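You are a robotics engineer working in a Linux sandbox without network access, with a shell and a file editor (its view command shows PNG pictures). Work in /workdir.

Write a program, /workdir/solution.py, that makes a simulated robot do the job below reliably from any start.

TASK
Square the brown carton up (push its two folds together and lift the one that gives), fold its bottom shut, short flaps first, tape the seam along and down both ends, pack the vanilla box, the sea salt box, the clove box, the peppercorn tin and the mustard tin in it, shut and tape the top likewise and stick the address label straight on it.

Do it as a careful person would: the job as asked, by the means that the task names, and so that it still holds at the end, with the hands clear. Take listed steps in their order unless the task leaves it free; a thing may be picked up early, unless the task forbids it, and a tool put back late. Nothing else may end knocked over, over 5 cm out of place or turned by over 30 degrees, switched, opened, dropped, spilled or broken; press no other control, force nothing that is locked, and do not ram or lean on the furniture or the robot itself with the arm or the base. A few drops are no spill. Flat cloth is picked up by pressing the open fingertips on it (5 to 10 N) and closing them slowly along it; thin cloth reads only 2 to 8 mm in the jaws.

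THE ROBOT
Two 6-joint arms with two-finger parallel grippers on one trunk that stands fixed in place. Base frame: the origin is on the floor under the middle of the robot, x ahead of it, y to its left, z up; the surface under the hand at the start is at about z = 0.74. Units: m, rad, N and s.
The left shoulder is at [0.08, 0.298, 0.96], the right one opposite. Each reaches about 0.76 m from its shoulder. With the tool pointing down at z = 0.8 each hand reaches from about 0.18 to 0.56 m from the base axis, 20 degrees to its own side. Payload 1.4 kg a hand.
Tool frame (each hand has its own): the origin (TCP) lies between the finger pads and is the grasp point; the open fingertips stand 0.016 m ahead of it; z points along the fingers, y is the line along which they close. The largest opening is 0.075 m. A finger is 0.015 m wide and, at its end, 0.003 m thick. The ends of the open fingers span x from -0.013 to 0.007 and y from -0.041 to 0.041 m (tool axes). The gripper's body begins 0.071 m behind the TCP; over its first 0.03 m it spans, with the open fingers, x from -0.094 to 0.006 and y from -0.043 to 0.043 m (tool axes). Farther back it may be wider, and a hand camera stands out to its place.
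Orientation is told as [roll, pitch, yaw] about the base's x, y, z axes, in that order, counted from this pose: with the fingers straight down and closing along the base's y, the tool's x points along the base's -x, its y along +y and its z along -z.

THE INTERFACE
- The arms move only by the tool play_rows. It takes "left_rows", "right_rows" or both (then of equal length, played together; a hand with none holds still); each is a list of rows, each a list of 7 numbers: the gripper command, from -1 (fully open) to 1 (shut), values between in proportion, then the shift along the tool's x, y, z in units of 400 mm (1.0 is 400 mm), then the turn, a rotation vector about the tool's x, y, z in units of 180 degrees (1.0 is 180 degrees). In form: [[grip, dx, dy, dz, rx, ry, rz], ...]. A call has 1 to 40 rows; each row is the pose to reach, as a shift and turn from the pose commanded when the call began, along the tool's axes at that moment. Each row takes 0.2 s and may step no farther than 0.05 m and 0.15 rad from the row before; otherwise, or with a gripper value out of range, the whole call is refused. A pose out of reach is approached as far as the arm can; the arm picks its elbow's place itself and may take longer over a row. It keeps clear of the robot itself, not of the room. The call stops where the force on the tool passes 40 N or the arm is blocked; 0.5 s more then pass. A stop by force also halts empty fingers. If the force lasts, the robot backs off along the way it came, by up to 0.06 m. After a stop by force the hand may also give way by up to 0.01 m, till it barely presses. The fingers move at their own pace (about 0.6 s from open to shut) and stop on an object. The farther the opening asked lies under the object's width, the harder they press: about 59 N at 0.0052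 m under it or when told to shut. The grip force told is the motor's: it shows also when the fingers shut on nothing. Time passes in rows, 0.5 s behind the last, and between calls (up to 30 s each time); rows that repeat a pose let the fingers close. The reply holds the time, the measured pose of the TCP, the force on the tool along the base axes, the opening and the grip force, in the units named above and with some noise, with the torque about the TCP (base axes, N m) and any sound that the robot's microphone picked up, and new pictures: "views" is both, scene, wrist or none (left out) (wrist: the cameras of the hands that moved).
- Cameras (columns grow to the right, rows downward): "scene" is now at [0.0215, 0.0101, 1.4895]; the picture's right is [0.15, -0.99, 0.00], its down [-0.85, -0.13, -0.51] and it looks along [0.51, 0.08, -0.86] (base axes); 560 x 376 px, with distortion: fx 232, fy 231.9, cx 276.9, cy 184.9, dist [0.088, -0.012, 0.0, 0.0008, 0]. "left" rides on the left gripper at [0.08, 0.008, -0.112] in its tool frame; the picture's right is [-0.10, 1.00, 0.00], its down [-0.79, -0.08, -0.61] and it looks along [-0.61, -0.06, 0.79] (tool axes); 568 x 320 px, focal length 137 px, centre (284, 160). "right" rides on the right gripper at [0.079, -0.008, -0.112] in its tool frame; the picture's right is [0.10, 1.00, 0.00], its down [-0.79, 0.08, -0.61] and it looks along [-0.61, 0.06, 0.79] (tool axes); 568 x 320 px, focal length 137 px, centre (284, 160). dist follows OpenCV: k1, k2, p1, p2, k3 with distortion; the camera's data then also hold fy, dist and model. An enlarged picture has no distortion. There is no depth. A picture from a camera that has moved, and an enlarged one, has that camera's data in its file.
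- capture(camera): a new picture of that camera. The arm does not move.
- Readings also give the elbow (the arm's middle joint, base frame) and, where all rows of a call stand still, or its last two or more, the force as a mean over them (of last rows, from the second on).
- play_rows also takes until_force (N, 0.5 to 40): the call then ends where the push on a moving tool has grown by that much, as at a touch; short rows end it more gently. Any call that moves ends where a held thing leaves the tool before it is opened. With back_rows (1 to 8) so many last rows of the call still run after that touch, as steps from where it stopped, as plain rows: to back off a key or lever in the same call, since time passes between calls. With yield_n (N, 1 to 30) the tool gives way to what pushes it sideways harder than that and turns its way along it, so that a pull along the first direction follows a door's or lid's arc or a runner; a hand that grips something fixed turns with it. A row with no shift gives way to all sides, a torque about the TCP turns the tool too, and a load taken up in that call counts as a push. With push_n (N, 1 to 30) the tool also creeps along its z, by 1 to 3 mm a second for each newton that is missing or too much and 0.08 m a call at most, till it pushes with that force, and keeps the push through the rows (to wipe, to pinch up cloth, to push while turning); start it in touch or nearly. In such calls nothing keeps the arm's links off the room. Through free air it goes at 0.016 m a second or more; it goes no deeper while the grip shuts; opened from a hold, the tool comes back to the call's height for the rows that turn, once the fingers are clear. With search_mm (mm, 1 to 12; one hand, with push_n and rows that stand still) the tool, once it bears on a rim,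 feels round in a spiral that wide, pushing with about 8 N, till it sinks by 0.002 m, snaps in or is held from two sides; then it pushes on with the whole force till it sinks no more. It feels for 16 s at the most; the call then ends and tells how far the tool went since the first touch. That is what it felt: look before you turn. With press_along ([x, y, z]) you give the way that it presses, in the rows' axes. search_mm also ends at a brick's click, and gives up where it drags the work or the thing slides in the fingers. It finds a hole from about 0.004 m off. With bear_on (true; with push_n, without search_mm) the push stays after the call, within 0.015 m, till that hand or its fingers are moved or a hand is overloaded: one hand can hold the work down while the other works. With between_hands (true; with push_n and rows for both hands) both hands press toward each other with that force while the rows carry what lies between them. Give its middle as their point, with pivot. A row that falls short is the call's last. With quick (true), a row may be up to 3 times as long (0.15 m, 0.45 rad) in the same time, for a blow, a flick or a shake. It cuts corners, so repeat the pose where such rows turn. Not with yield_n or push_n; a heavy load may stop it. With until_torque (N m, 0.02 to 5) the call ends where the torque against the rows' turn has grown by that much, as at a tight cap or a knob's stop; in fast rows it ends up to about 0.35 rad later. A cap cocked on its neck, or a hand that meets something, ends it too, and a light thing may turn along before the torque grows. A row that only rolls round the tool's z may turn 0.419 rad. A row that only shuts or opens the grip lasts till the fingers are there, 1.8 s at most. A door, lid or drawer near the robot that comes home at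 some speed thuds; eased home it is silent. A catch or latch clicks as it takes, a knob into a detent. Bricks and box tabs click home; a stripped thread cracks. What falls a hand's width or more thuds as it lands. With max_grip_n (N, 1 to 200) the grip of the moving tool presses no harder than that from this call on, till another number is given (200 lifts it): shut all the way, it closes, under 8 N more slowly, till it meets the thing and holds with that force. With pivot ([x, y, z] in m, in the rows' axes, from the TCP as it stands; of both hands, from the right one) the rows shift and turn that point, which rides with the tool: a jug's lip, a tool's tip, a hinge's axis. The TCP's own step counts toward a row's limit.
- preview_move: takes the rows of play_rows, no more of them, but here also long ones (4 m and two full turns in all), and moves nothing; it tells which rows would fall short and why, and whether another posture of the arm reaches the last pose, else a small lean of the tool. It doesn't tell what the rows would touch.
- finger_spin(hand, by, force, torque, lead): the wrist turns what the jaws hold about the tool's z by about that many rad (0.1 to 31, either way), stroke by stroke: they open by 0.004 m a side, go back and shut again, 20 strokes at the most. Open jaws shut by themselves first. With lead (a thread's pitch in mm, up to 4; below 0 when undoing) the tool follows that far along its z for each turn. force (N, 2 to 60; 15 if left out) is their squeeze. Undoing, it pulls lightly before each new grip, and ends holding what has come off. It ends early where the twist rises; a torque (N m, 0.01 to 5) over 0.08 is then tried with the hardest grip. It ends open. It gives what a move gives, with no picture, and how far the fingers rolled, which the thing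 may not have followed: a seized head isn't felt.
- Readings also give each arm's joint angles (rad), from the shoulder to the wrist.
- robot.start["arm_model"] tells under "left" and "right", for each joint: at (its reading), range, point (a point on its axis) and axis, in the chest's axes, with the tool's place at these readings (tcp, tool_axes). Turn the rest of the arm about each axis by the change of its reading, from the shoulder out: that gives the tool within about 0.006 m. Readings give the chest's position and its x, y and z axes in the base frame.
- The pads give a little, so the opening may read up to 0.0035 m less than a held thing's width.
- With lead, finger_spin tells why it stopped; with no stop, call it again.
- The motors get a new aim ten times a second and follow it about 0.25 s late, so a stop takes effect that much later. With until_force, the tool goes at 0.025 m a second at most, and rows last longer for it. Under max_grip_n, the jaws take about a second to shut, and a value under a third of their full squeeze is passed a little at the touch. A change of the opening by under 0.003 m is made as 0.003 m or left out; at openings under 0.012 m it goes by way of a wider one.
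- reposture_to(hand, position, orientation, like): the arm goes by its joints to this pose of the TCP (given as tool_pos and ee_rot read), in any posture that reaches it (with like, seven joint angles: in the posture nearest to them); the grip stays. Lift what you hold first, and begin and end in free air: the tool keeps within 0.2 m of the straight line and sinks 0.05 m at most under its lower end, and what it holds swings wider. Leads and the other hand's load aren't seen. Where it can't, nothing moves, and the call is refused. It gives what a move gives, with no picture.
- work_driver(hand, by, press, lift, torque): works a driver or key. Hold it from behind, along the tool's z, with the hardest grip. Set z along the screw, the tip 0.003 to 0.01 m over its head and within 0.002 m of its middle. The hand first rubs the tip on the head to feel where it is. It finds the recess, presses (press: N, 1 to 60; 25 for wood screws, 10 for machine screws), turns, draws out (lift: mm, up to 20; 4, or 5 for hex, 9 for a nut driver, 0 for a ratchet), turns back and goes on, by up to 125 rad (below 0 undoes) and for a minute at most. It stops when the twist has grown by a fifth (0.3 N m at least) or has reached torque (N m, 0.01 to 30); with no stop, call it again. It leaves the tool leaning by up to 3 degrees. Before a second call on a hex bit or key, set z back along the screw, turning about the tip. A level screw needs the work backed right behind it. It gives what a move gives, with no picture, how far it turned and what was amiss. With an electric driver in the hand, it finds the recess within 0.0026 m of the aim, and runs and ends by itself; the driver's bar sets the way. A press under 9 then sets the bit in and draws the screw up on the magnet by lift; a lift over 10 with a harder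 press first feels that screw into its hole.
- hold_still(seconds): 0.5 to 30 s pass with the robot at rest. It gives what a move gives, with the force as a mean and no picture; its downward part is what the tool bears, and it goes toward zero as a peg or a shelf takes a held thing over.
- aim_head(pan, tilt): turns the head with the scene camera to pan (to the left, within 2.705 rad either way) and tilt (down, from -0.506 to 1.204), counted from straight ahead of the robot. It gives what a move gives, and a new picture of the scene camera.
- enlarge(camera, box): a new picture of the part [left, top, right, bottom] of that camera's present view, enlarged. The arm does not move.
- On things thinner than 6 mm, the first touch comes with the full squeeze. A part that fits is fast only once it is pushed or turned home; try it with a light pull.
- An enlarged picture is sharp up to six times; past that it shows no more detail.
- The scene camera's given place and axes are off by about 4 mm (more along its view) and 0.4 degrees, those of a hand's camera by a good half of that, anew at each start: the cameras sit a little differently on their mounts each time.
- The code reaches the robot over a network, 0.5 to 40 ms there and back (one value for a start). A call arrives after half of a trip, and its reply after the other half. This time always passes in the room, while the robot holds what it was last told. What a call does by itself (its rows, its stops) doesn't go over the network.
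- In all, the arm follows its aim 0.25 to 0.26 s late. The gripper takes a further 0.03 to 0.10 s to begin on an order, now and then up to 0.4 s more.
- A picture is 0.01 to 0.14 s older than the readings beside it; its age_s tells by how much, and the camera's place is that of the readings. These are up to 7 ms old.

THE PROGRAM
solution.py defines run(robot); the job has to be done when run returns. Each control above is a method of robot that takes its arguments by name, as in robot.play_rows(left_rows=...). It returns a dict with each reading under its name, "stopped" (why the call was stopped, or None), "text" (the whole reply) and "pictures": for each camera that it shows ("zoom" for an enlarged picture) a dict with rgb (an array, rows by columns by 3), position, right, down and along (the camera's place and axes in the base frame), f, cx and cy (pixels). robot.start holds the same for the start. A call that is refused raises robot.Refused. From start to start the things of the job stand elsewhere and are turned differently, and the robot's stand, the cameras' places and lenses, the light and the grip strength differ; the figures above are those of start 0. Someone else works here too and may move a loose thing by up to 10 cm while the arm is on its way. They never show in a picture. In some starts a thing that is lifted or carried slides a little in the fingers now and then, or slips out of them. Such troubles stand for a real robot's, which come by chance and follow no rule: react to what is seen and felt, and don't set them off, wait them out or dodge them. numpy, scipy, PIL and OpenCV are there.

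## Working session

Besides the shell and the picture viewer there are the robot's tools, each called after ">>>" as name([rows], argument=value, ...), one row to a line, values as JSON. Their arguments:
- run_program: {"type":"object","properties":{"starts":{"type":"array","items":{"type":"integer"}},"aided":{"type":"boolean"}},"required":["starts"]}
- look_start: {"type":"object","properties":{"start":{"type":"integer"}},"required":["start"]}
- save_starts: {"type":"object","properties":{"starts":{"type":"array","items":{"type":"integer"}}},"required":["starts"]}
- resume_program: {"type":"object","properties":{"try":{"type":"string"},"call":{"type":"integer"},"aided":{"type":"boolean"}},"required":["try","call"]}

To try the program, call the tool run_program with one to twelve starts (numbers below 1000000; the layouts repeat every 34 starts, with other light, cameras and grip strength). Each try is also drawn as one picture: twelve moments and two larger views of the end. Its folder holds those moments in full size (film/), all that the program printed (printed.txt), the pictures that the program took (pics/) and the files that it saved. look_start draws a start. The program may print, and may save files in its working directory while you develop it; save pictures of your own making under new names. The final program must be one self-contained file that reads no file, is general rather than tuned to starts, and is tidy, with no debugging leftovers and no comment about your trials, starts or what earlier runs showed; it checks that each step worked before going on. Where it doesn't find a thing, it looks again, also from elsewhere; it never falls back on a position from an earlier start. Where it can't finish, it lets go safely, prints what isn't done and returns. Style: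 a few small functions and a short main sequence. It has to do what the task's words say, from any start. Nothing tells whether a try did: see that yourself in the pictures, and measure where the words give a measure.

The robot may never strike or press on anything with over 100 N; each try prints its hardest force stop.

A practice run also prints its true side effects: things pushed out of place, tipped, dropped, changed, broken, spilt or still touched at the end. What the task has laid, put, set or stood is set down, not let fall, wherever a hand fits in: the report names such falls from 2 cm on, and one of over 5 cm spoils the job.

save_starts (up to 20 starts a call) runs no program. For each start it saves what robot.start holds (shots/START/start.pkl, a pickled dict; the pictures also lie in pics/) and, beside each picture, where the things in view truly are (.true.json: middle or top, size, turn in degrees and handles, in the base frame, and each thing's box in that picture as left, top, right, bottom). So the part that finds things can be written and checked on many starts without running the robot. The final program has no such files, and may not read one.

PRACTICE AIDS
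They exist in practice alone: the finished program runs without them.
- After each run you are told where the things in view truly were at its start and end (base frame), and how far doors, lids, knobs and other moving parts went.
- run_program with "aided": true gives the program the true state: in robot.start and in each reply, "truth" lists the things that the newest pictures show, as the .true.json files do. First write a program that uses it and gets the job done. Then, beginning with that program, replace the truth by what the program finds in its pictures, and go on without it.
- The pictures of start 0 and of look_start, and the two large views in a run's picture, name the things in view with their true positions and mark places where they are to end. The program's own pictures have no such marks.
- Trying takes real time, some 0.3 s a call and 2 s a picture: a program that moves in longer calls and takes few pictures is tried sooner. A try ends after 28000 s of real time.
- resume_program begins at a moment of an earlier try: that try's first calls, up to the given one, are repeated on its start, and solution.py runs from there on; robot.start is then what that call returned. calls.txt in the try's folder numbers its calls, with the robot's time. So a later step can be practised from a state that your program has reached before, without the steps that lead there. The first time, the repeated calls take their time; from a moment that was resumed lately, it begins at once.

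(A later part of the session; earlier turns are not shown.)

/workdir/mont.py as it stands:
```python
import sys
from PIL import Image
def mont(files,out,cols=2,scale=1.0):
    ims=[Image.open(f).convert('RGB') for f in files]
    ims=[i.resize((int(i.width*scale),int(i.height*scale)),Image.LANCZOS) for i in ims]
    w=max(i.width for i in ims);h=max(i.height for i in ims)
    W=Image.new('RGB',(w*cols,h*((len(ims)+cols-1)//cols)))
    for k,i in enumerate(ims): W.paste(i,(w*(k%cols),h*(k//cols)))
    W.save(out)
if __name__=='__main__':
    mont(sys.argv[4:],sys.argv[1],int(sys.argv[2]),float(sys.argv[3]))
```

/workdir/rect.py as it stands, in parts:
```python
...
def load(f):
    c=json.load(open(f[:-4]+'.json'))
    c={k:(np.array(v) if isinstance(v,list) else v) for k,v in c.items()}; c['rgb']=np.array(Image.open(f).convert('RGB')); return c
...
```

```bash
cd /workdir; cat src/a_motion.py src/b_space.py
```

```text
import cv2
import numpy as np
from scipy.spatial.transform import Rotation

X, Y, Z = np.eye(3)
DEG = np.pi / 180
DOWN = np.diag([-1.0, 1.0, -1.0])
OPEN, SHUT = 0.075, 0.0


class Failed(Exception):
    """A step that could not be done."""


# ---------------------------------------------------------------- geometry

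def vec(*values):
    return np.array(values, float)


def unit(v):
    return v / np.linalg.norm(v, axis=-1, keepdims=True)


def turn(axis, angle):
    """Rotation matrices about a unit axis, by angles in radians."""
    k = np.cross(np.eye(3), axis)
    angle = np.asarray(angle, float)[..., None, None]
    return np.eye(3) + np.sin(angle) * k + (1 - np.cos(angle)) * (k @ k)


def rx(degrees):
    return turn(X, np.multiply(degrees, DEG))


def ry(degrees):
    return turn(Y, np.multiply(degrees, DEG))


def rz(degrees):
    return turn(Z, np.multiply(degrees, DEG))


def rotvec(R):
    return Rotation.from_matrix(R).as_rotvec()


def apply(R, v):
    return (R @ np.asarray(v, float)[..., None])[..., 0]


def wrap(degrees, period=360):
    return (degrees + period / 2) % period - period / 2


# ---------------------------------------------------------------- arms

LINKS = np.array([[0.02, 0, 0], [0, 0, 0.264], [-0.06, 0, 0.245], [0, 0, 0.074], [0, 0, 0], [0.044, 0, 0.1663]])
AXES = (Z, Y, Y, Y, X, Z)
LOW = vec(-2.0, -1.53, 0.4, -1.535, -1.535, -2.059)
HIGH = vec(2.0, 2.05, 3.05, 1.535, 1.535, 2.059)
STIFFNESS = vec(80, 80, 80, 10, 10, 10)
STICTION = vec(0.008, 0.012, 0.006, 0.006, 0.005, 0.005)


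def forward(base, q):
    """Tool place and axes, and the joints' places and axes, for joint angles q (..., 6)."""
    p, R, places, axes = np.broadcast_to(base, q.shape[:-1] + (3,)), np.eye(3), [], []
    for i, (axis, link) in enumerate(zip(AXES, LINKS)):
        R = R @ turn(axis, q[..., i])
        places.append(p)
        axes.append(R @ axis)
        p = p + R @ link
    return p, R, np.stack(places, -2), np.stack(axes, -2)


def inverse(base, p, R):
    """Joint angles for tool poses, and how far (rad) they stay inside their limits."""
    wrist = p - R @ LINKS[5] - base
    q1 = np.arctan2(wrist[..., 1], wrist[..., 0])
    M = turn(Z, -q1) @ R
    pitch = np.arctan2(M[..., 0, 2], M[..., 2, 2])
    r = np.hypot(wrist[..., 0], wrist[..., 1]) - LINKS[0, 0] - LINKS[3, 2] * np.sin(pitch)
    z = wrist[..., 2] - LINKS[3, 2] * np.cos(pitch)
    upper, fore = np.linalg.norm(LINKS[1:3], axis=1)
    cosine = (r * r + z * z - upper ** 2 - fore ** 2) / (2 * upper * fore)
    elbow = np.arccos(np.clip(cosine, -1, 1))
    q2 = np.arctan2(r, z) - np.arctan2(fore * np.sin(elbow), upper + fore * np.cos(elbow))
    q3 = elbow - np.arctan2(LINKS[2, 0], LINKS[2, 2])
    q4 = wrap(pitch - q2 - q3, 2 * np.pi)
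    q5 = np.arcsin(np.clip(-M[..., 1, 2], -1, 1))
    q = np.stack([q1, q2, q3, q4, q5, np.arctan2(M[..., 1, 0], M[..., 1, 1])], -1)
    return q, np.minimum(np.minimum(q - LOW, HIGH - q).min(-1), 3 * (1 - cosine) - 0.04)


class Hand:
    """One arm: where it is, where it is meant to be, and the command that makes up for its softness."""

    def __init__(self, side, reading):
        self.side, self.sign = side, 1 if side == 'left' else -1
        self.base = vec(0.06, 0.3 * self.sign, 0.96)
        self.tip, self.push, self.opening = np.zeros(3), np.zeros(3), OPEN
        self.mass, self.centre, self.load = 0.0, np.zeros(3), np.zeros((0, 4))
        self.bias, self.heading = np.zeros(6), np.zeros(6)
        self.read(reading)
        self.goal = self.command = self.q

    def read(self, reading):
        R = Rotation.from_euler('xyz', reading[self.side + '_ee_rot']).as_matrix() @ DOWN
        self.q = inverse(self.base, np.array(reading[self.side + '_tool_pos']), R)[0]
        self.width = reading[self.side + '_width']

    def pose(self, q=None):
        """Place of the working point (tip), and the tool's axes."""
        p, R = forward(self.base, self.q if q is None else q)[:2]
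        return p + R @ self.tip, R

    def solve(self, p, R):
        return inverse(self.base, p - R @ self.tip, R)

    def give(self, q, point, force):
        """How far a force at a point of the tool bends the joints."""
        p, R, places, axes = forward(self.base, q)
        return apply(np.cross(axes, (p + R @ point)[..., None, :] - places), force) / STIFFNESS

    def aim(self, q, push, heading):
        """The command under which the arm rests at q and pushes with that force."""
        lead = self.give(q, self.centre, 9.81 * self.mass * Z) + self.give(q, self.tip, push)
        return np.clip(q + lead + self.bias + 0.7 * STICTION * heading, LOW + 0.005, HIGH - 0.005)

    def force(self):
        """The force with which the tip pushes, from how far the joints are bent."""
        bend = self.command - self.aim(self.q, np.zeros(3), np.zeros(6))
        model = np.array([self.give(self.q, self.tip, axis) for axis in np.eye(3)]).T
        return np.linalg.lstsq(model / STICTION[:, None], bend / STICTION, rcond=None)[0]


def way(p=None, R=None, **more):
    """A waypoint: tip place p and axes R, or joint angles q; opening, push (N) and rows are optional."""
    return dict(p=p, R=R, **more)


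class Body:
    """Moves the two hands through waypoints."""

    def __init__(self, robot):
        self.robot = robot
        self.left, self.right = self.hands = Hand('left', robot.start), Hand('right', robot.start)

    def note(self, reply):
        for hand in self.hands:
            hand.read(reply)
        return reply

    def steps(self, hand, start, point, count):
        """Joint angles, pushes and openings on the way from one state to a waypoint."""
        q0, push0, opening = start
        t = np.arange(1, count + 1)[:, None] / count
        if 'q' in point:
            q = q0 + t * (point['q'] - q0)
        else:
            (p0, R0), (p1, R1) = hand.pose(q0), self.end(hand, q0, point)
            q, margin = hand.solve(p0 + t * (p1 - p0), Rotation.from_rotvec(t * rotvec(R1 @ R0.T)).as_matrix() @ R0)
            if margin.min() < -0.02:
                raise Failed('the %s hand cannot reach %s' % (hand.side, p1.round(3)))
        pushes = push0 + t * (np.asarray(point.get('push', push0)) - push0)
        return [(a, b, point.get('opening', opening)) for a, b in zip(q, pushes)]

    @staticmethod
    def end(hand, q0, point):
        p, R = hand.pose(point.get('q', q0))
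        return (p if point['p'] is None else np.asarray(point['p'], float)), (R if point['R'] is None else point['R'])

    def rows_needed(self, hand, start, point, speed):
        (p0, R0), (p1, R1) = hand.pose(start[0]), self.end(hand, start[0], point)
        swing = np.abs(point['q'] - start[0]).max() if 'q' in point else 0
        angle = max(swing, np.linalg.norm(rotvec(R1 @ R0.T)))
        change = np.linalg.norm(point.get('push', start[1]) - start[1])
        rows = max(np.linalg.norm(p1 - p0) / (0.2 * speed), angle / min(0.12, 0.05 + speed), change / 3)
        return max(int(np.ceil(rows - 1e-6)), point.get('rows', 1))

    def move(self, routes, speed=0.2, **options):
        """Take each hand through its waypoints, in step with the other. Tells why it stopped, if it did."""
        routes = {h: r if isinstance(r, list) else [r] for h, r in routes.items()}
        states = {h: [(h.goal, h.push, h.opening)] for h in routes}
        for i in range(max(map(len, routes.values()))):
            points = {h: r[i] if i < len(r) else way() for h, r in routes.items()}
            count = max(self.rows_needed(h, states[h][-1], points[h], speed) for h in routes)
            for h in routes:
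                states[h] += self.steps(h, states[h][-1], points[h], count)
        frames = [{h: (h.command, h.heading, *states[h][0]) for h in routes}]
        for i in range(1, len(next(iter(states.values())))):
            frame = {}
            for h in routes:
                q, push, opening = states[h][i]
                heading = np.clip(frames[-1][h][1] + (q - states[h][i - 1][0]) / 0.006, -1, 1)
                frame[h] = (h.aim(q, push, heading), heading, q, push, opening)
            frames += self.fill(frames[-1], frame)
        return self.play(frames[1:], options)

    @staticmethod
    def fill(before, after):
        """The frames that lead to the next one within the step limits of a row."""
        count = 1
        for h in after:
            (p0, R0), (p1, R1) = forward(h.base, before[h][0])[:2], forward(h.base, after[h][0])[:2]
            count = max(count, int(max(np.linalg.norm(p1 - p0) / 0.046, np.linalg.norm(rotvec(R1 @ R0.T)) / 0.135)) + 1)
        return [{h: (before[h][0] + (after[h][0] - before[h][0]) * k / count, *after[h][1:]) for h in after}
                for k in range(1, count + 1)]

    def play(self, frames, options):
        while frames:
            rows = {}
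            for h in frames[0]:
                p0, R0 = forward(h.base, h.command)[:2]
                p, R = forward(h.base, np.array([f[h][0] for f in frames[:40]]))[:2]
                grip = [1 - 2 * f[h][4] / OPEN for f in frames[:40]]
                rows[h] = np.column_stack([grip, (p - p0) @ R0 / 0.4, rotvec(R0.T @ R) / np.pi])
            far = np.any([(np.abs(r[:, 1:4]).max(1) > 0.98) | (np.linalg.norm(r[:, 4:], axis=1) > 0.9) for r in rows.values()], 0)
            count = int(np.argmax(far)) if far.any() else len(far)
            reply = self.note(self.robot.play_rows(**{h.side + '_rows': r[:count].tolist() for h, r in rows.items()}, **options))
            stopped = reply['stopped']
            for h in rows:
                h.command, h.heading, h.goal, h.push, h.opening = frames[count - 1][h]
                if reply['stopped'] or h.side + ' hand out of reach' in reply['text']:
                    h.command, h.goal, h.push, stopped = h.q, h.q, np.zeros(3), stopped or 'out of reach'
            if stopped:
                return stopped
            frames = frames[count:]

    def settle(self, *hands):
        """In free air: learn how far the joints rest off their aim, and go to the aim once more."""
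        routes = {}
        for h in hands:
            h.bias = h.bias + h.command - h.aim(h.q, h.push, h.heading)
            routes[h], h.goal = way(q=h.goal, rows=2), h.q
        return self.move(routes)

    def track(self, routes, most=6.0, free=np.eye(3), speed=0.08):
        """Like move, but after each waypoint push harder, by `most` N at the most, toward where a hand lags."""
        extra = {h: np.zeros(3) for h in routes}
        for points in zip(*routes.values()):
            stopped = self.move({h: dict(point, push=point['push'] + extra[h]) for h, point in zip(routes, points)}, speed)
            if stopped:
                return stopped
            for h in routes:
                extra[h] = extra[h] + 160 * free @ (h.pose(h.goal)[0] - h.pose()[0])
                extra[h] *= min(1, most / (np.linalg.norm(extra[h]) + 1e-9))


# ---------------------------------------------------------------- shapes and clearance

LENGTH, WIDTH, HEIGHT, FLAP, BOARD = 0.21, 0.15, 0.101, 0.075, 0.0035


def block(centre, R, size):
    """A box as one row of numbers: centre, half sizes and axes."""
    return np.concatenate([centre, np.divide(size, 2), np.ravel(R)])


TRUNK = [block(vec(0, 0, 0.7), np.eye(3), (0.34, 0.9, 0.39)), block(vec(-0.03, 0, 1.25), np.eye(3), (0.2, 0.16, 0.7))]


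def hand_spheres(opening, sign):
    """Spheres (x, y, z, radius) that outline a hand, in its tool frame."""
    spheres = []
    for z in np.arange(0.014, -0.07, -0.012):
        back = np.interp(z, [-0.071, -0.05, -0.02, 0.016], [-0.094, -0.065, -0.035, -0.013])
        thick = np.interp(z, [-0.06, -0.004, 0.016], [0.024, 0.006, 0.003])
        for x in np.linspace(back + 0.002, 0.005, int((0.007 - back) / 0.022) + 2):
            for y in {0.002, max(0.002, thick - 0.002)} if x > 0 or x < back + 0.003 else {thick / 2}:
                spheres += [(x, side * (opening / 2 + y), z, 0.002) for side in (1, -1)]
    spheres += [(x, y, -0.082, 0.012) for x in np.linspace(-0.083, -0.005, 5) for y in np.linspace(-0.032, 0.032, 4)]
    spheres += [(-0.044, 0, z, 0.031) for z in (-0.105, -0.125, -0.145)] + [(-0.044, 0, -0.17, 0.038)]
    spheres += [(x, 0.006 * sign, -0.115, 0.009) for x in np.arange(-0.005, 0.07, 0.015)]
    return np.array(spheres + [(0.08, 0.008 * sign, -0.112, 0.018)])


def arm_spheres(hand, q, opening):
    """Centres (..., n, 3) and radii of the spheres that outline the hand, wrist and forearm."""
    p, R, joints, _ = forward(hand.base, q)
    own = np.vstack([hand_spheres(opening, hand.sign), hand.load])
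    elbow, wrist, knuckle = joints[..., 2:3, :], joints[..., 3:4, :], joints[..., 4:5, :]
    along = np.linspace(0, 1, 7)[:, None]
    links = [elbow + along * (wrist - elbow), (wrist + knuckle) / 2]
    centres = np.concatenate([p[..., None, :] + own[:, :3] @ np.swapaxes(R, -1, -2)] + links, -2)
    return centres, np.concatenate([own[:, 3], np.full(8, 0.042)])


def distance(points, box):
    """Signed distance of points from a box."""
    d = np.abs((points - box[:3]) @ box[6:].reshape(3, 3)) - box[3:6]
    return np.linalg.norm(np.maximum(d, 0), axis=-1) + np.minimum(d.max(-1), 0)


def gaps(hand, q, opening, boxes, spare=0.0):
    """The gap between the arm and each box; what lies within spare of the tip is left out."""
    centres, radii = arm_spheres(hand, q, opening)
    if spare:
        tip = hand.pose(q)[0][..., None, :]
        reach = np.linalg.norm(centres - tip, axis=-1).reshape(-1, len(radii))[0]
        centres, radii = centres[..., reach > spare, :], radii[reach > spare]
    return np.stack([(distance(centres, box) - radii).min(-1) for box in boxes], -1)


def clearance(hand, q, opening, boxes, spare=0.0):
    return gaps(hand, q, opening, [*TRUNK, *boxes], spare).min(-1)


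def attitudes(yaws, leans, rolls):
    """Tool axes for all yaws (where the fingers point), leans (from straight down) and rolls, with their angles."""
    grid = np.stack(np.meshgrid(yaws, leans, rolls, indexing='ij'), -1).reshape(-1, 3)
    return rz(grid[:, 0]) @ ry(-grid[:, 1]) @ DOWN @ rz(grid[:, 2]), grid


def carton_panels(centre, R, shear=90, low=(0, 0, 0, 0), high=(0, 0, 0, 0)):
    """Walls and flaps of the carton. Its axes run along the length, across and up; the walls
    come in the order -y, +x, +y, -x, and the flaps' angles count inward from straight."""
    side = WIDTH * vec(np.cos(shear * DEG), np.sin(shear * DEG), 0)
    corners = np.array([0 * X, LENGTH * X, LENGTH * X + side, side]) - (LENGTH * X + WIDTH * Y) / 2
    panels = []
    for i in range(4):
        a, b = corners[i], corners[(i + 1) % 4]
        run, span = unit(b - a), np.linalg.norm(b - a)
        inward = np.cross(Z, run)
        middle = (a + b) / 2 - inward * BOARD / 2
        panels.append(block(centre + R @ middle, R @ np.column_stack([run, inward, Z]), (span, BOARD, HEIGHT)))
        for up, angle in ((-1, low[i]), (1, high[i])):
            out = up * Z * np.cos(angle * DEG) + inward * np.sin(angle * DEG)
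            at = middle + up * Z * (HEIGHT / 2 - BOARD * (i % 2)) + out * FLAP / 2
            panels.append(block(centre + R @ at, R @ np.column_stack([run, np.cross(out, run), out]), (span - 0.006, BOARD, FLAP)))
    return panels


def route(hand, target, boxes, opening):
    """Joint angles to pass through on a short, free way to the target."""
    def free(path):
        q = np.vstack([np.linspace(a, b, int(np.abs(b - a).max() / 0.05) + 2) for a, b in zip(path, path[1:])])
        return all((gaps(hand, part, opening, boxes) > wanted).all() for part in (q[2::4], q))

    def backed(q):
        p, R = hand.pose(q)
        shifts = np.array([up * Z - back * R[:, 2] for up in (0, 0.04, 0.08, 0.14) for back in (0, 0.04, 0.09)])
        vias, margin = hand.solve(p + shifts, R)
        return vias[margin > -0.02]

    start = hand.goal
    wanted = np.minimum(0.025, 0.75 * gaps(hand, np.array([start, target]), opening, boxes).min(0) - 0.002)
    chance = np.random.default_rng(0)
    ends = [(a, b) for a in [start, *backed(start)] for b in [target, *backed(target)]]
    for spread in (0, 0.15, 0.3, 0.5):
        paths = []
        for a, b in ends:
            via = (a + b) / 2 + spread * (chance.normal(size=6) - vec(0, 1, 0, 0, 0, 0))
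            paths.append(np.array([start, a, np.clip(via, LOW + 0.05, HIGH - 0.05), b, target]))
        for path in sorted(paths, key=lambda path: np.linalg.norm(np.diff(path, axis=0), axis=1).sum()):
            if free(path):
                return [b for a, b in zip(path, path[1:]) if np.abs(b - a).max() > 1e-4] or [target]
    raise Failed('the %s hand finds no free way' % hand.side)


def arm_boxes(hand):
    """A few boxes round an arm, for the other arm to keep away from."""
    p, R, joints, _ = forward(hand.base, hand.goal)
    boxes = [block(p + R @ vec(-0.044, 0, -0.125), R, (0.11, 0.1, 0.17)), block(p + R @ vec(-0.015, 0, -0.015), R, (0.05, hand.opening + 0.03, 0.06)),
             block(p + R @ vec(0.04, 0, -0.112), R, (0.11, 0.04, 0.04))]
    boxes += [block(s[:3] @ R.T + p, R, 2 * s[3] * np.ones(3)) for s in hand.load]
    return boxes + [block(joints[2] + t * (joints[3] - joints[2]), np.eye(3), (0.08, 0.08, 0.08)) for t in np.linspace(0, 1, 4)]


def travel(body, hand, p, R, boxes, opening=None, speed=0.25):
    """Bring a hand to a pose through free air."""
    target, margin = hand.solve(np.asarray(p, float), R)
    if margin < 0:
        raise Failed('the %s hand cannot reach %s' % (hand.side, np.round(p, 3)))
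    opening = hand.opening if opening is None else opening
    other = body.hands[hand is body.left]
    path = route(hand, target, list(boxes) + arm_boxes(other) + TRUNK, max(opening, hand.opening))
    return body.move({hand: [way(q=q, opening=opening) for q in path]}, speed)
```

```bash
cd /workdir; for f in dev.py x_sq.py e6.py x_turn.py x_flap.py x_gun.py x_tape.py e7.py e8.py e9.py; do echo "#### $f"; cat src/$f; done; cat dry.py; cat mk.sh
```

```text
#### dev.py

# ---------------------------------------------------------------- dev only
import pickle, os, sys, json, time
from PIL import Image
np.set_printoptions(precision=4, suppress=True, linewidth=200)
V = vec
class Spy:
    """counts calls, keeps truth"""
    def __init__(s, robot):
        s._r = robot; s.start = robot.start; s.Refused = robot.Refused; s.n = 0; s.truth = {}; s.last = robot.start; s.eat(robot.start); s.log=[]
    def eat(s, r):
        if r.get('truth') is not None: s.truth = {t['name']: t for t in r['truth']}
        if 'clock' in r: s.last = r
    def __getattr__(s, name):
        f = getattr(s._r, name)
        def g(**kw):
            r = f(**kw); s.n += 1; s.eat(r)
            open('replies.txt','a').write('#%d %s %s\n'%(s.n,name,r.get('text','')[:1500].replace('\n',' | ')))
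            if r.get('stopped'): print('STOP', s.n, name, r['stopped'])
            if 'out of reach' in r.get('text', ''): print('REACH', s.n, [l for l in r['text'].split('\n') if 'out of reach' in l])
            snd = [l for l in r.get('text', '').split('\n') if 'sound' in l.lower() or 'heard' in l.lower()]
            if snd: print('SOUND', s.n, snd)
            return r
        return g
def project(c, P):
    P = np.asarray(P, float) - c['position']; z = P @ c['along']; x = P @ c['right'] / z; y = P @ c['down'] / z
    if c.get('dist') is not None:
        k1, k2, p1, p2, k3 = c['dist']; r = x*x + y*y; g = 1 + r*(k1 + r*(k2 + r*k3))
        x, y = x*g + 2*p1*x*y + p2*(r + 2*x*x), y*g + p1*(r + 2*y*y) + 2*p2*x*y
    return np.stack([c['cx'] + c['f']*x, c['cy'] + c.get('fy', c['f'])*y], -1)
def boxat(c, P, r):
    u = project(c, P); k = c['f']*r/((np.asarray(P) - c['position']) @ c['along']); H, W = c['rgb'].shape[:2]
    return [int(v) for v in (max(0, u[0] - k*W/H), max(0, u[1] - k), min(W, u[0] + k*W/H), min(H, u[1] + k))]
def savepic(name, p):
    Image.fromarray(p['rgb']).save(name + '.png'); pickle.dump({k: v for k, v in p.items() if k != 'rgb'}, open(name + '.cam', 'wb'))
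def tr(b):
    out = []
    for n, t in b.robot.truth.items():
        if n == 'brown carton': out.append('C%s y%s t%s' % (str(t['centre']).replace(' ', ''), t['yaw'], t['tilt']))
        elif n.startswith('brown carton') and 'now' in t and (abs(t['now']) > .5 or 'wall' in n): out.append(''.join(w[0] for w in n.split()[2:]) + ':%g' % t['now'])
    return ' '.join(sorted(out))
def snap(b, name, P=V(.42, 0, .84), r=.2):
    p = b.robot.enlarge(camera='scene', box=boxat(b.scene, P, r))['pictures']['zoom']; savepic(name, p); print(name, tr(b)); return p
def cap(b, name, cam):
    p = b.robot.capture(camera=cam)['pictures'][cam]; savepic(name, p); return p
def show(b, tag='', hs='LR'):
    for n in hs:
        h = b.left if n == 'L' else b.right; p, R = h.pose(); pt, Rt = h.pose(h.goal)
        print(tag, n, p.round(3), 'e', ((p - pt)*1e3).round(0), (rotvec(R @ Rt.T)/DEG).round(0), 'F', h.force().round(0), 'w%.4f' % h.width)
def checkpoint(b, name):
    spy = b.robot; b.robot = None
    b.truth_then = spy.truth; pickle.dump((spy.n, pack(b)), open('ck_%s.pkl' % name, 'wb')); b.robot = spy
    print('CHECKPOINT', name, 'call', spy.n, 't=%.0f' % spy.last['clock'])
def pack(o, memo=None):
    memo = {} if memo is None else memo
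    if type(o).__name__ in globals() and hasattr(o, '__dict__') and not isinstance(o, type):
        if id(o) in memo: return ('__ref', id(o))
        memo[id(o)] = 1; return ('__obj', type(o).__name__, id(o), {k: pack(v, memo) for k, v in o.__dict__.items()})
    if isinstance(o, dict): return {k: pack(v, memo) for k, v in o.items()}
    if type(o) in (list, tuple): return type(o)(pack(v, memo) for v in o)
    return o
def unpack(o, memo):
    if isinstance(o, tuple) and o and isinstance(o[0], str) and o[0] == '__ref': return memo[o[1]]
    if isinstance(o, tuple) and o and isinstance(o[0], str) and o[0] == '__obj':
        x = memo[o[2]] = object.__new__(globals()[o[1]]); x.__dict__.update({k: unpack(v, memo) for k, v in o[3].items()}); return x
    if isinstance(o, dict): return {k: unpack(v, memo) for k, v in o.items()}
    if type(o) in (list, tuple): return type(o)(unpack(v, memo) for v in o)
    return o
def restore(robot, run, name):
    import glob
    n, o = pickle.load(open(glob.glob('/workdir/runs/%03d_*/ck_%s.pkl' % (run, name))[0], 'rb')); b = unpack(o, {})
    b.robot = Spy(robot); b.robot.n = n
    if hasattr(b, 'truth_then'): b.robot.truth = b.truth_then
    for h in b.hands: h.__dict__.setdefault("load", np.zeros((0, 4)))
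    return b
def begin(robot, cls=None):
    b = (cls or Body)(Spy(robot)); b.scene = robot.start['pictures']['scene']; return b
def table_box(): return block(V(.9, 0, .69), np.eye(3), (1.6, 2, .1))
def search(h, pts, opening, obst, yaws=range(-180, 180, 15), leans=range(0, 91, 10), rolls=range(-180, 180, 15), spare=.02, top=5, cap=.02):
    """pts: tip places; obst: list of box lists (one per point) or one list"""
    Rs, g = attitudes(yaws, leans, rolls); pts = np.array(pts, float)
    q, m = h.solve(pts[:, None], Rs[None]); m = m.min(0); ok = m > .05
    Rs, g, q, m = Rs[ok], g[ok], q[:, ok], m[ok]
    if not isinstance(obst[0], list): obst = [obst]*len(pts)
    c = np.min([clearance(h, q[i], opening, obst[i], spare) for i in range(len(pts))], 0)
    s = np.minimum(c, cap)*50 + np.minimum(m, .5); o = np.argsort(-s)[:top]
    for i in o: print('  att', g[i], 'clear %.3f margin %.2f' % (c[i], m[i]), q[0, i].round(1))
    return Rs[o[0]]
def att(y, l, r): return attitudes([y], [l], [r])[0][0]
def overlay(p, name, b=None, boxes=()):
    im = p['rgb'].copy()
    for h in (b.hands if b else ()):
        for u in project(p, arm_spheres(h, h.q, h.width)[0]): cv2.circle(im, tuple(int(v) for v in u), 1, (255, 0, 0), -1)
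    for x in boxes:
        S = np.array([[i, j, k] for i in (-1, 1) for j in (-1, 1) for k in (-1, 1)]); u = project(p, x[:3] + (S*x[3:6]) @ x[6:].reshape(3, 3).T).round().astype(int)
        for i in range(8):
            for j in range(i):
                if np.abs(S[i] - S[j]).sum() == 2: cv2.line(im, tuple(map(int, u[i])), tuple(map(int, u[j])), (0, 255, 255), 1)
    Image.fromarray(im).save(name + '.png')
def follow(h, pts, opening, obst, yaws=range(-180, 180, 15), leans=range(0, 91, 10), rolls=range(-180, 180, 15), spare=.02, cap=.02, smooth=.5, pr=True):
    Rs, g = attitudes(yaws, leans, rolls); pts = np.array(pts, float)
    if not isinstance(obst[0], list): obst = [obst]*len(pts)
    layers = []
    for p, ob in zip(pts, obst):
        q, m = h.solve(p, Rs); ok = np.flatnonzero(m > .08); c = clearance(h, q[ok], opening, ob, spare)
        s = -np.minimum(c, cap)*100 - 2*np.minimum(m[ok], .4) + 10*(c < .005); o = np.argsort(s)[:600]
        layers.append((ok[o], q[ok[o]], s[o], c[o], m[ok[o]]))
    tot = layers[0][2]; back = []
    for a, c in zip(layers, layers[1:]):
        d = tot[:, None] + smooth*10*((a[1][:, None] - c[1][None])**2).sum(-1); back.append(d.argmin(0)); tot = d.min(0) + c[2]
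    idx = [int(tot.argmin())]
    for k in back[::-1]: idx.insert(0, int(k[idx[0]]))
    for i, l in zip(idx, layers):
        if pr: print('  att', g[l[0][i]], 'clear %.3f margin %.2f' % (l[3][i], l[4][i]), l[1][i].round(1))
    return [Rs[l[0][i]] for i, l in zip(idx, layers)]
SIDES = ('front', 'left', 'back', 'right')
def true_carton(truth):
    g = lambda n: truth.get('brown carton ' + n)
    lw = next((f(g(n)['now']) for n, f in (('left wall', float), ('right wall', float), ('back wall', lambda a: 180 - a)) if g(n)), 90.)
    low, high = ([g('%s %s flap' % (s, e))['now'] if g('%s %s flap' % (s, e)) else np.nan for s in SIDES] for e in ('bottom', 'top'))
    P = carton_panels(np.zeros(3), np.eye(3), 180 - lw, np.nan_to_num(low), np.nan_to_num(high)); A, B = [], []
    for i, s in enumerate(SIDES):
        for k, t in enumerate((g(s + ' wall') if i else truth.get('brown carton'), g(s + ' bottom flap'), g(s + ' top flap'))):
            if t: A.append(P[3*i + k][:3]); B.append(t['centre'])
    if len(A) < 3: return None
    A, B = np.array(A), np.array(B); R = Rotation.align_vectors(B - B.mean(0), A - A.mean(0))[0].as_matrix()
    return B.mean(0) - R @ A.mean(0), R, lw, np.array(low), np.array(high)
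def tr(b):
    c = true_carton(b.robot.truth)
    if c is None: return 'carton unseen'
    f = lambda a: ','.join('?' if np.isnan(x) else '%.0f' % x for x in a); k = np.abs(c[1][2]).argmax()
    return 'C%s yaw%.1f up%s%s tilt%.0f lw%.1f bot %s top %s' % (c[0].round(3), np.degrees(np.arctan2(-c[1][0, 0], c[1][1, 0])), '+-'[int(c[1][2, k] < 0)], 'xyz'[k], np.degrees(np.arccos(min(1, abs(c[1][2, k])))), c[2], f(c[3]), f(c[4]))
#### x_sq.py

def T(b, n): return b.robot.truth[n]
def wall(b):
    for n, x in b.robot.truth.items():
        if n.endswith('left wall') or n.endswith('right wall'): return x['now']
def shift_item(b, h, name, to, yaw=0, pitch=-10):
    R = rz(yaw) @ ry(pitch) @ DOWN; h.tip = np.zeros(3)
    for k in range(3):
        p = T(b, name)['centre'][:2]
        b.move({h: way(V(*p, .86), R, opening=OPEN)}); b.settle(h)
        b.move({h: [way(V(*p, .764)), way(opening=SHUT, rows=4)]}, .1)
        if h.width > .02: break
        b.move({h: way(V(*p, .86), R, opening=OPEN)}); cap(b, 'w', h.side)
    b.move({h: [way(V(*p, .85)), way(V(*to, .85)), way(V(*to, .765)), way(opening=OPEN, rows=4), way(V(*to, .88))]}, .15)
def square(b, x=.441, y=-.007, rl=33, w=.009):
    L, R = b.left, b.right
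    RL = rx(-rl) @ ry(-15) @ DOWN; RR = rx(38) @ ry(-15) @ DOWN
    yl = y + .105; yr = y - .255
    L.tip = V(.004, -.003, .016); R.tip = V(.004, .003 + w/2, .016)
    b.move({L: way((x + .005, yl + .012, .86), RL, opening=0), R: way((x + .005, yr - .012, .86), RR, opening=w)})
    b.move({L: way((x + .005, yl + .012, .765)), R: way((x + .005, yr - .012, .77))}, .1); b.settle(L, R); show(b)
    b.move({L: way((x + .005, yl + .012, .742), push=(0, 0, -1)), R: way((x + .005, yr - .012, .747), push=(0, 0, -1))}, .05); show(b)
    zl = L.pose()[0][2]; zr = R.pose()[0][2]
    snap(b, 'a0', V(x, y - .05, .8))
    b.move({L: way((x, yl, zl), push=(0, -3, -1.5)), R: way((x, yr, zr), push=(0, 3, -1.5))}, .03); show(b); print(tr(b))
    for F, z in ((8, .0), (8, .015), (11, .015), (14, .015), (17, .015), (22, .02)):
        s = z/.36
        b.move({L: way(push=(0, -F, F*s - 1)), R: way((x, yr, zr + z), push=(0, F, -F*s + .5))}, .03); print(F, z, tr(b))
        if wall(b) > 4: break
    else: raise Failed('no')
    show(b)
    b.sq = (x, y, zr, zl)
    arc(b, [(11, F), (13, F), (15, F), (17, F - 2), (20, 7), (24, 5)])
    arc(b, [(t, 4) for t in range(28, 61, 4)])
    arc(b, [(t, 3) for t in range(62, 91, 4)])
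def corner(b, th):
    x, y, zr, zl = b.sq
    return V(x, y - .105 - .15*np.cos(th*DEG), zr - .005 + .15*np.sin(th*DEG))
def arc(b, ths):
    L, R = b.hands; x, y, zr, zl = b.sq; rs, ls = [], []
    for th, F in ths:
        f = corner(b, th); d = unit(V(x, y + .105, zl) - f)
        rs.append(way(f, push=F*d)); ls.append(way(push=-F*d*Y - 2*Z))
    b.move({R: rs, L: ls}); show(b, hs='R'); print(tr(b))
#### e6.py
def run(robot):
    b = restore(robot, 23, 'o'); L, R = b.hands
    def over(ths, F=4):
        b.move({R: [way(corner(b, t), push=F*V(0, .2 - np.cos(t*DEG), -np.sin(t*DEG))) for t in ths]}); print(ths[-1], tr(b))
    b.robot.hold_still(seconds=30); print(tr(b))
    out = lambda t: corner(b, t) + .012*V(0, -np.cos(t*DEG), np.sin(t*DEG))
    over(range(130, 105, -4), 1)
    b.move({R: [way(out(100), push=(0, 0, 0)), way(out(90) + V(0, -.08, .02))]}, .05); snap(b, 'a0')
    checkpoint(b, 'tube')
    roll_over(b, (.42, 0), .8655)
    checkpoint(b, 'up')
#### x_turn.py
MIRROR = np.diag([1., -1, 1])
def mirror(R): return MIRROR @ R @ MIRROR
def roll_over(b, to, z1, psi=30, gam=-25, squeeze=5):
    L, R = b.hands
    C, RC, lw, low, high = true_carton(b.robot.truth)
    panels = carton_panels(C, RC, 180 - lw, np.nan_to_num(low), np.nan_to_num(high)) + [table_box()]
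    F0 = rz(np.degrees(np.arctan2(-RC[0, 0], RC[1, 0])))
    Rg = ry(psi) @ rx(-90) @ DOWN @ ry(gam); G = {L: Rg, R: mirror(Rg)}
    def both(C, F, gap=0., push=0., **k):
        return {h: way(C + F @ Y*h.sign*(.1085 + gap), F @ G[h], push=-push*h.sign*(F @ Y), **k) for h in b.hands}
    def go(legs, v): return b.move({h: [l[h] for l in legs] for h in b.hands}, v)
    for h in b.hands:
        h.tip = V(.005, 0, .016); w = both(C, F0, .03)[h]; travel(b, h, w['p'], w['R'], panels, .06)
    b.settle(L, R)
    go([both(C, F0), both(C, F0, 0, squeeze, rows=3)], .05); show(b); print(tr(b))
    up = lambda t: V(*(C[:2] + t*(np.array(to) - C[:2])), .905)
    go([both(up(0), F0, 0, squeeze)] + [both(up(t), rz((1 - t)*np.degrees(rotvec(F0)[2])) @ ry(90*t), 0, squeeze) for t in np.linspace(0, 1, 7)[1:]], .1); show(b); print(tr(b))
    go([both(V(*to, z1), ry(90), 0, squeeze)], .05); show(b); print(tr(b))
    go([both(V(*to, z1), ry(90), 0, 0), both(V(*to, z1), ry(90), .04)], .05)
    snap(b, 'turned', V(*to, .87))
#### x_flap.py
def cart(b):
    if os.environ.get('DRYC'): C = V(*eval(os.environ['DRYC'])); return C, np.eye(3), [table_box()]
    C, RC, lw, low, high = true_carton(b.robot.truth)
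    yaw = np.degrees(np.arctan2(-RC[0, 0], RC[1, 0])); yaw = wrap(yaw, 180)
    return C, rz(yaw), carton_panels(C, RC, 180 - lw, np.nan_to_num(low), np.nan_to_num(high)) + [table_box()]
def short_flaps(b, end=155, lean=45, r=.058, hold=30):
    L, R = b.hands; C, F, P = cart(b)
    def at(h, th, off=.004): return C + F @ V(0, h.sign*(.105 - r*np.sin(th*DEG) + off*np.cos(th*DEG)), .047 + r*np.cos(th*DEG) + off*np.sin(th*DEG))
    for h in b.hands:
        h.tip = V(0, 0, .016); travel(b, h, at(h, 0, .03), F @ att(-90*h.sign, lean, 0), P, .03)
    b.settle(L, R)
    A = lambda h, t: F @ att(-90*h.sign, np.interp(t, [0, 90, 130], [lean, 40, 32]), 0)
    b.move({h: [way(at(h, t), A(h, t)) for t in np.arange(0, end + 1, 5)] for h in b.hands}, .08); print('in', tr(b))
    b.robot.hold_still(seconds=hold); b.robot.hold_still(seconds=hold)
    b.move({h: [way(at(h, t), A(h, t)) for t in np.arange(end, 69, -10)] + [way(C + F @ V(0, .05*h.sign, .16))] for h in b.hands}, .1); print('  out', tr(b))
def long_flaps(b, hold=30):
    L, R = b.hands; C, F, P = cart(b); L.tip = V(.004, 0, .016)
    def at(h, th, off=None):
        r = np.interp(th, [0, 30, 90], [.062, .064, .056])
        if off is None: off = np.interp(th, [0, 45, 90], [.014, .004, .002]) if h is R else .003
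        return C + F @ V(-h.sign*(.075 - r*np.sin(th*DEG) + off*np.cos(th*DEG)), 0 if h is L else .02, .0505 + r*np.cos(th*DEG) + off*np.sin(th*DEG))
    A = lambda h, t: F @ (att(0, np.interp(t, [10, 55], [48, 68]), 0) if h is L else att(78, 56, 0))
    def arc(h, a, c): return [way(at(h, t), A(h, t), push=min(t/4, 5)*(F @ V(h.sign*np.cos(t*DEG), 0, -np.sin(t*DEG)*min(1, t/60)))) for t in np.arange(a, c + 1, 8.5)]
    travel(b, L, at(L, 0, .025), A(L, 0), P, OPEN); travel(b, R, at(R, 0, .035), A(R, 0), P, 0); b.settle(L, R)
    mv = b.move
    def spy(*a, **k): r = mv(*a, **k); print(tr(b)[:8], tr(b)[-30:], *[x for h in b.hands for x in (h.push.round(0), ((h.pose()[0] - h.pose(h.goal)[0])*1e3).round(0))]); return r
    b.move = spy; b.track({h: arc(h, 5, 90) for h in b.hands}); del b.move
    b.move({h: way(push=(0, 0, -6.5)) for h in b.hands}); print('long', tr(b)); show(b)
    snap(b, 'long', C)
    b.robot.hold_still(seconds=hold)
    b.move({h: [way(at(h, t), push=(0, 0, 0)) for t in (80, 65, 50)] + [way(C + F @ (V(.03, -.06, .14) if h is R else V(-.06, 0, .14)))] for h in b.hands}, .1); print('  out', tr(b))
def hold_flaps(b, y=.06, force=12):
    L, R = b.hands; C, F, P = cart(b); L.tip = V(0, 0, .016)
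    travel(b, L, C + F @ V(0, y, .12), F @ att(-80, 45, 0), P, .05); b.settle(L)
    b.move({L: [way(C + F @ V(0, y, .056), push=(0, 0, -8)), way(push=(0, 0, -force))]}, .05); print('held', tr(b)); show(b, hs='L')
#### x_gun.py
GUN_ROLLER = V(.1415, -.0505, 0); GUN_COM = V(.02, -.005, 0)
def gun_truth(b):
    t = next((t for n, t in b.robot.truth.items() if 'gun' in n and 'size' in t), None)
    if t: b.gun = {k: t[k] for k in ('centre', 'yaw', 'tilt')}
    return dict(b.gun, seen=bool(t))
def gun_hold(h, ug, Rg):
    """tip = gun origin; Rg = tool axes in the gun frame"""
    tcp = V(ug, -.0173, -.004); h.tip = Rg.T @ -tcp; h.centre = Rg.T @ (GUN_COM - tcp)
def gun_carry(b, h, ug, Rg, to, yaw, mass=.5, lift=.09):
    t = gun_truth(b); G = rz(t['yaw']); c = V(*t['centre']); gun_hold(h, ug, Rg)
    travel(b, h, c + .08*Z, G @ Rg, b.P, .06); b.settle(h); cap(b, 'w1', 'right')
    b.move({h: [way(c), way(opening=0, rows=4)]}, .08); print('w', h.width)
    h.mass = mass; b.move({h: way(c + lift*Z)}, .08); show(b, hs='R'); print(gun_truth(b))
    if to is None: return
    b.move({h: [way(V(*to, .769 + lift), rz(yaw) @ Rg), way(V(*to, .775))]}, .12); print(gun_truth(b))
    h.mass = 0; b.move({h: [way(V(*to, .769), rows=3), way(opening=.06, rows=4), way(V(*to, .85))]}, .1); b.gun = dict(centre=[*to, .769], yaw=yaw); cap(b, 'w2', 'right'); print(gun_truth(b))
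def gun_axes(d):
    d = d*DEG; return np.array([[0, 0, -1], [-np.sin(d), -np.cos(d), 0], [-np.cos(d), np.sin(d), 0]])
#### x_tape.py
def taper(b):
    L, R = b.hands; C, F = b.C, b.F; G = b.G
    def at(y, z, d, fy=0, fz=0, **k): return way(C + F @ V(-.002, y, .054 + z), F @ gun_axes(d) @ G, push=F @ V(0, fy, fz), **k)
    def go(tag, *ws, v=.04, pic=True):
        b.move({R: list(ws)}, v); p = F.T @ (R.pose()[0] - C) - V(0, 0, .054); e = R.pose()[0] - R.pose(R.goal)[0]
        if pic: savepic(tag, b.robot.enlarge(camera='scene', box=boxat(b.scene, V(.42, p[1], .92 + p[2]), .09))['pictures']['zoom'])
        print(tag, (p*1e3).round(0), 'e', (e*1e3).round(0), b.robot.last['right_wrist_force'], b.robot.last['right_torque'], tr(b)[:22])
    return at, go
#### e7.py
def run(robot):
    b = restore(robot, 29, 'short'); L, R = b.hands
    long_flaps(b)
    b.move({R: [way((.36, -.14, 1.06), att(40, 55, 0)), way((.33, -.3, 1.08), att(0, 50, 0))]})
    snap(b, 'a1', V(.42, 0, .9))
    checkpoint(b, 'long')
    hold_flaps(b)
    snap(b, 'a2', V(.45, -.45, .76))
    checkpoint(b, 'held')
#### e8.py
def run(robot):
    b = restore(robot, 31, 'held'); L, R = b.hands; b.gun = dict(centre=[.494, -.498, .769], yaw=5); b.C, b.F, b.P = C, F, P = cart(b)
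    gun_carry(b, R, -.075, ry(-18) @ DOWN, (.38, -.46), 55, lift=.05)
    snap(b, 'a0', V(.42, -.42, .76))
    G = ry(-8) @ DOWN @ rz(180)
    gun_carry(b, R, -.052, G, None, 0, lift=.1)
    R.tip = R.tip + G.T @ GUN_ROLLER; b.G = G
    q = R.solve(C + F @ V(0, -.17, .06), F @ gun_axes(-35) @ G)[0]
    b.move({R: way(q=q)}, .12); b.settle(R); show(b)
    snap(b, 'a1', V(.42, -.2, .95), .2); cap(b, 'a2', 'right'); cap(b, 'a3', 'left'); print(gun_truth(b))
    checkpoint(b, 'gun')
#### e9.py
def run(robot):
    b = restore(robot, 33, 'gun'); at, go = taper(b); L, R = b.hands; C, F = b.C, b.F
    go('b0', at(-.14, -.05, -35), at(-.1145, -.05, -35), at(-.1145, -.05, -35, 8), at(-.1145, -.05, -35, 8, rows=3), pic=False)
    go('b1', at(-.1145, -.008, -30, 8), pic=False)
    go('b2', at(-.1145, .0, -28, 2), at(-.112, .02, -25, 0), at(-.09, .02, -20), at(-.09, .012, -20, 0, -7))
    go('b3', at(-.01, .012, -10, 0, -7))
    checkpoint(b, 'half')
    top = lambda x, y, z: C + F @ V(x, y, .054 + z)
    b.move({L: [way(push=(0, 0, 0)), way(top(0, .1, .03))]}, .05); print(tr(b))
    A = F @ att(-90, 55, -85)
    b.move({L: [way(top(.03, .14, .06), A, opening=0), way(top(.055, .075, .025))]}, .12); b.settle(L)
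    b.move({L: [way(top(.055, .075, .003)), way(push=(0, 0, -10))]}, .05); show(b, hs='L')
    go('b4', at(.095, .012, -10, 0, -7))
    go('b5', at(.10, .012, -10, 0, 0), at(.125, .012, -8), at(.16, -.01, -5))
    checkpoint(b, 'over')
    for d in (-15, -25, -35, -45, -55):
        go('c%d' % -d, at(.16, -.01, d), v=.03)
    go('c60', at(.175, -.02, -55), v=.03)
"""dry.py START | RUN:NAME  -- runs solution.py on an ideal robot without contact"""
import sys,pickle,os,glob,runpy,numpy as np,json
from scipy.spatial.transform import Rotation as Rot
from maps import truth
os.makedirs('/workdir/dry',exist_ok=True)
i=int(sys.argv[1]); st=pickle.load(open('/workdir/shots/%d/start.pkl'%i,'rb')); st['truth']=list(truth(i).values())
G=runpy.run_path('/workdir/solution.py'); os.chdir('/workdir/dry')
D=np.diag([-1.,1,-1])
class Fake:
    class Refused(Exception): pass
    def __init__(s): s.start=st; s.st=dict(st); s.t=0
    def sync(s,b):
        for h in b.hands:
            p,R=G['forward'](h.base,h.command)[:2]; s.put(h.side,p,R)
    def put(s,side,p,R): s.st[side+'_tool_pos']=p.tolist(); s.st[side+'_ee_rot']=Rot.from_matrix(R@D).as_euler('xyz').tolist()
    def reply(s,**k): s.st['clock']=s.t; return dict(s.st,stopped=None,text='',**k)
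    def play_rows(s,left_rows=None,right_rows=None,**k):
        for side,rows in (('left',left_rows),('right',right_rows)):
            if rows is None: continue
            r=np.array(rows); assert 0<len(r)<=40 and np.abs(r).max()<=1,r
            z=np.vstack([np.zeros(7),r]); assert (np.linalg.norm(np.diff(z[:,1:4],axis=0),axis=1)*.4).max()<.05
            Q=Rot.from_rotvec(z[:,4:]*np.pi); assert (Q[:-1].inv()*Q[1:]).magnitude().max()<.15
            p=np.array(s.st[side+'_tool_pos']); R=Rot.from_euler('xyz',s.st[side+'_ee_rot']).as_matrix()@D
            s.put(side,p+R@r[-1,1:4]*.4,R@Q[-1].as_matrix()); w=(1-r[-1,0])/2*.075; s.st[side+'_width']=w if w>.001 else float(os.environ.get('W',0))
        s.t+=len(r)*.2+.5; return s.reply()
    def hold_still(s,seconds): return s.reply()
    def capture(s,camera): return s.reply(pictures=st['pictures'])
    def aim_head(s,**k): return s.reply()
    def enlarge(s,camera,box): return s.reply(pictures={"zoom":st["pictures"][camera]})
f=Fake(); g=G['run'].__globals__
if 'restore' in g:
    old=g['restore']
    def new(robot,*a):
        b=old(robot,*a); f.sync(b)
        if hasattr(b,'truth_then'): f.st['truth']=list(b.truth_then.values())
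        return b
    g['restore']=new
    if not os.environ.get('V'):
        g['tr']=lambda b:''; g['show']=lambda *a,**k:None
G['run'](f); print('DRY OK t=%.0f'%f.t)
#!/bin/bash
cd /workdir/src; cat "$@" > ../solution.py; python -c "import ast;ast.parse(open('/workdir/solution.py').read())"
```

View /workdir/start0/pics/000_scene.png

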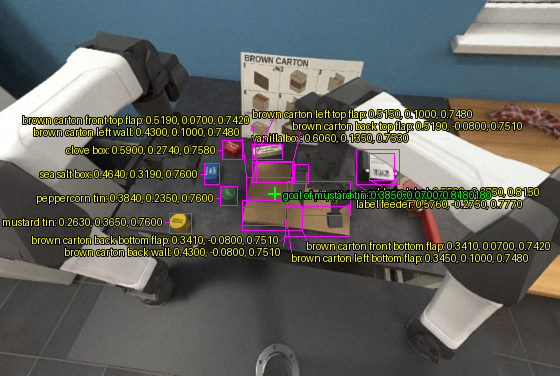

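```bash
cd /workdir; ls runs/036_start30 runs/036_start30/film; cat runs/036_start30/printed.txt; python mont.py pics/a.png 3 0.7 runs/036_start30/{b3,b5,c25,c45,c55,c60}.png; python -c "
import json
for t in json.load(open('shots/30/pics/000_scene.true.json')) if 0 else []: print(t)
"; ls shots/30/pics
```

```text
runs/036_start30:
b2.cam
b2.png
b3.cam
b3.png
b4.cam
b4.png
b5.cam
b5.png
c15.cam
c15.png
c25.cam
c25.png
c35.cam
c35.png
c45.cam
c45.png
c55.cam
c55.png
c60.cam
c60.png
calls.txt
ck_half.pkl
ck_over.pkl
film
film.png
pics
printed.txt
replies.txt
solution.py

runs/036_start30/film:
00_277s.png
01_277s.png
02_294s.png
03_294s.png
04_294s.png
05_294s.png
06_311s.png
07_311s.png
08_311s.png
09_311s.png
10_312s.png
11_312s.png
SOUND 88 ['heard: rip']
b0 [  -2. -112.  -48.] e [-0.  3.  2.] [0.3, -9.0, -3.7] [-1.11, 0.03, 0.11] C[ 0.426 -0.004  0.866
SOUND 89 ['heard: rip']
b1 [  -9. -110.  -17.] e [-7.  4. -9.] [1.2, -7.2, -4.2] [-1.16, 0.09, 0.01] C[ 0.425 -0.003  0.867
SOUND 90 ['heard: rip']
b2 [ -5. -89.  12.] e [-3.  1.  0.] [-0.8, -1.2, 6.3] [0.57, 0.2, 0.06] C[ 0.426 -0.004  0.866
SOUND 92 ['heard: rip, rip']
b3 [ -1. -16.  12.] e [ 1. -6. -0.] [-2.3, -2.6, 2.9] [0.43, 0.07, 0.02] C[ 0.426 -0.004  0.866
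CHECKPOINT half call 93 t=288
C[ 0.426 -0.004  0.866] yaw1.6 up-z tilt0 lw89.4 bot 90,90,90,90 top ?,-0,?,?
 L [0.478 0.073 0.921] e [ 0.  1. -2.] [ 1. -0.  1.] F [-1.  1. -9.] w0.0000
SOUND 98 ['heard: rip, rip']
b4 [-3. 87. 12.] e [-1. -8.  0.] [-0.9, -3.3, 2.8] [0.39, 0.07, 0.03] C[ 0.426 -0.004  0.866
SOUND 100 ['heard: rip']
b5 [ -7. 160. -13.] e [-5. -0. -3.] [-1.9, -5.6, -5.2] [0.13, -0.02, 0.04] C[ 0.426 -0.004  0.866
CHECKPOINT over call 101 t=304
c15 [ -4. 159. -10.] e [-2. -1. -0.] [2.7, 4.8, -3.6] [-0.06, -0.01, -0.03] C[ 0.426 -0.004  0.866
c25 [ -1. 163.  -6.] e [1. 3. 4.] [0.8, 2.9, -5.7] [0.04, -0.06, -0.03] C[ 0.426 -0.004  0.866
c35 [  5. 170.  15.] e [ 7. 10. 25.] [2.3, 5.0, -2.8] [-0.13, 0.12, -0.05] C[ 0.426 -0.004  0.866
c45 [ 11. 174.  43.] e [13. 14. 53.] [0.2, 1.3, -1.9] [-0.15, 0.2, 0.0] C[ 0.426 -0.004  0.866
SOUND 110 ['heard: snap']
c55 [ 13. 173.  70.] e [15. 14. 80.] [-1.6, -1.2, 3.1] [-0.09, 0.19, 0.08] C[ 0.426 -0.004  0.866
c60 [ 14. 188.  73.] e [16. 13. 93.] [-4.3, -5.5, 4.2] [-0.16, 0.34, 0.29] C[ 0.427 -0.003  0.866
000_left.json
000_left.png
000_left.true.json
000_right.json
000_right.png
000_right.true.json
000_scene.json
000_scene.png
000_scene.true.json
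```

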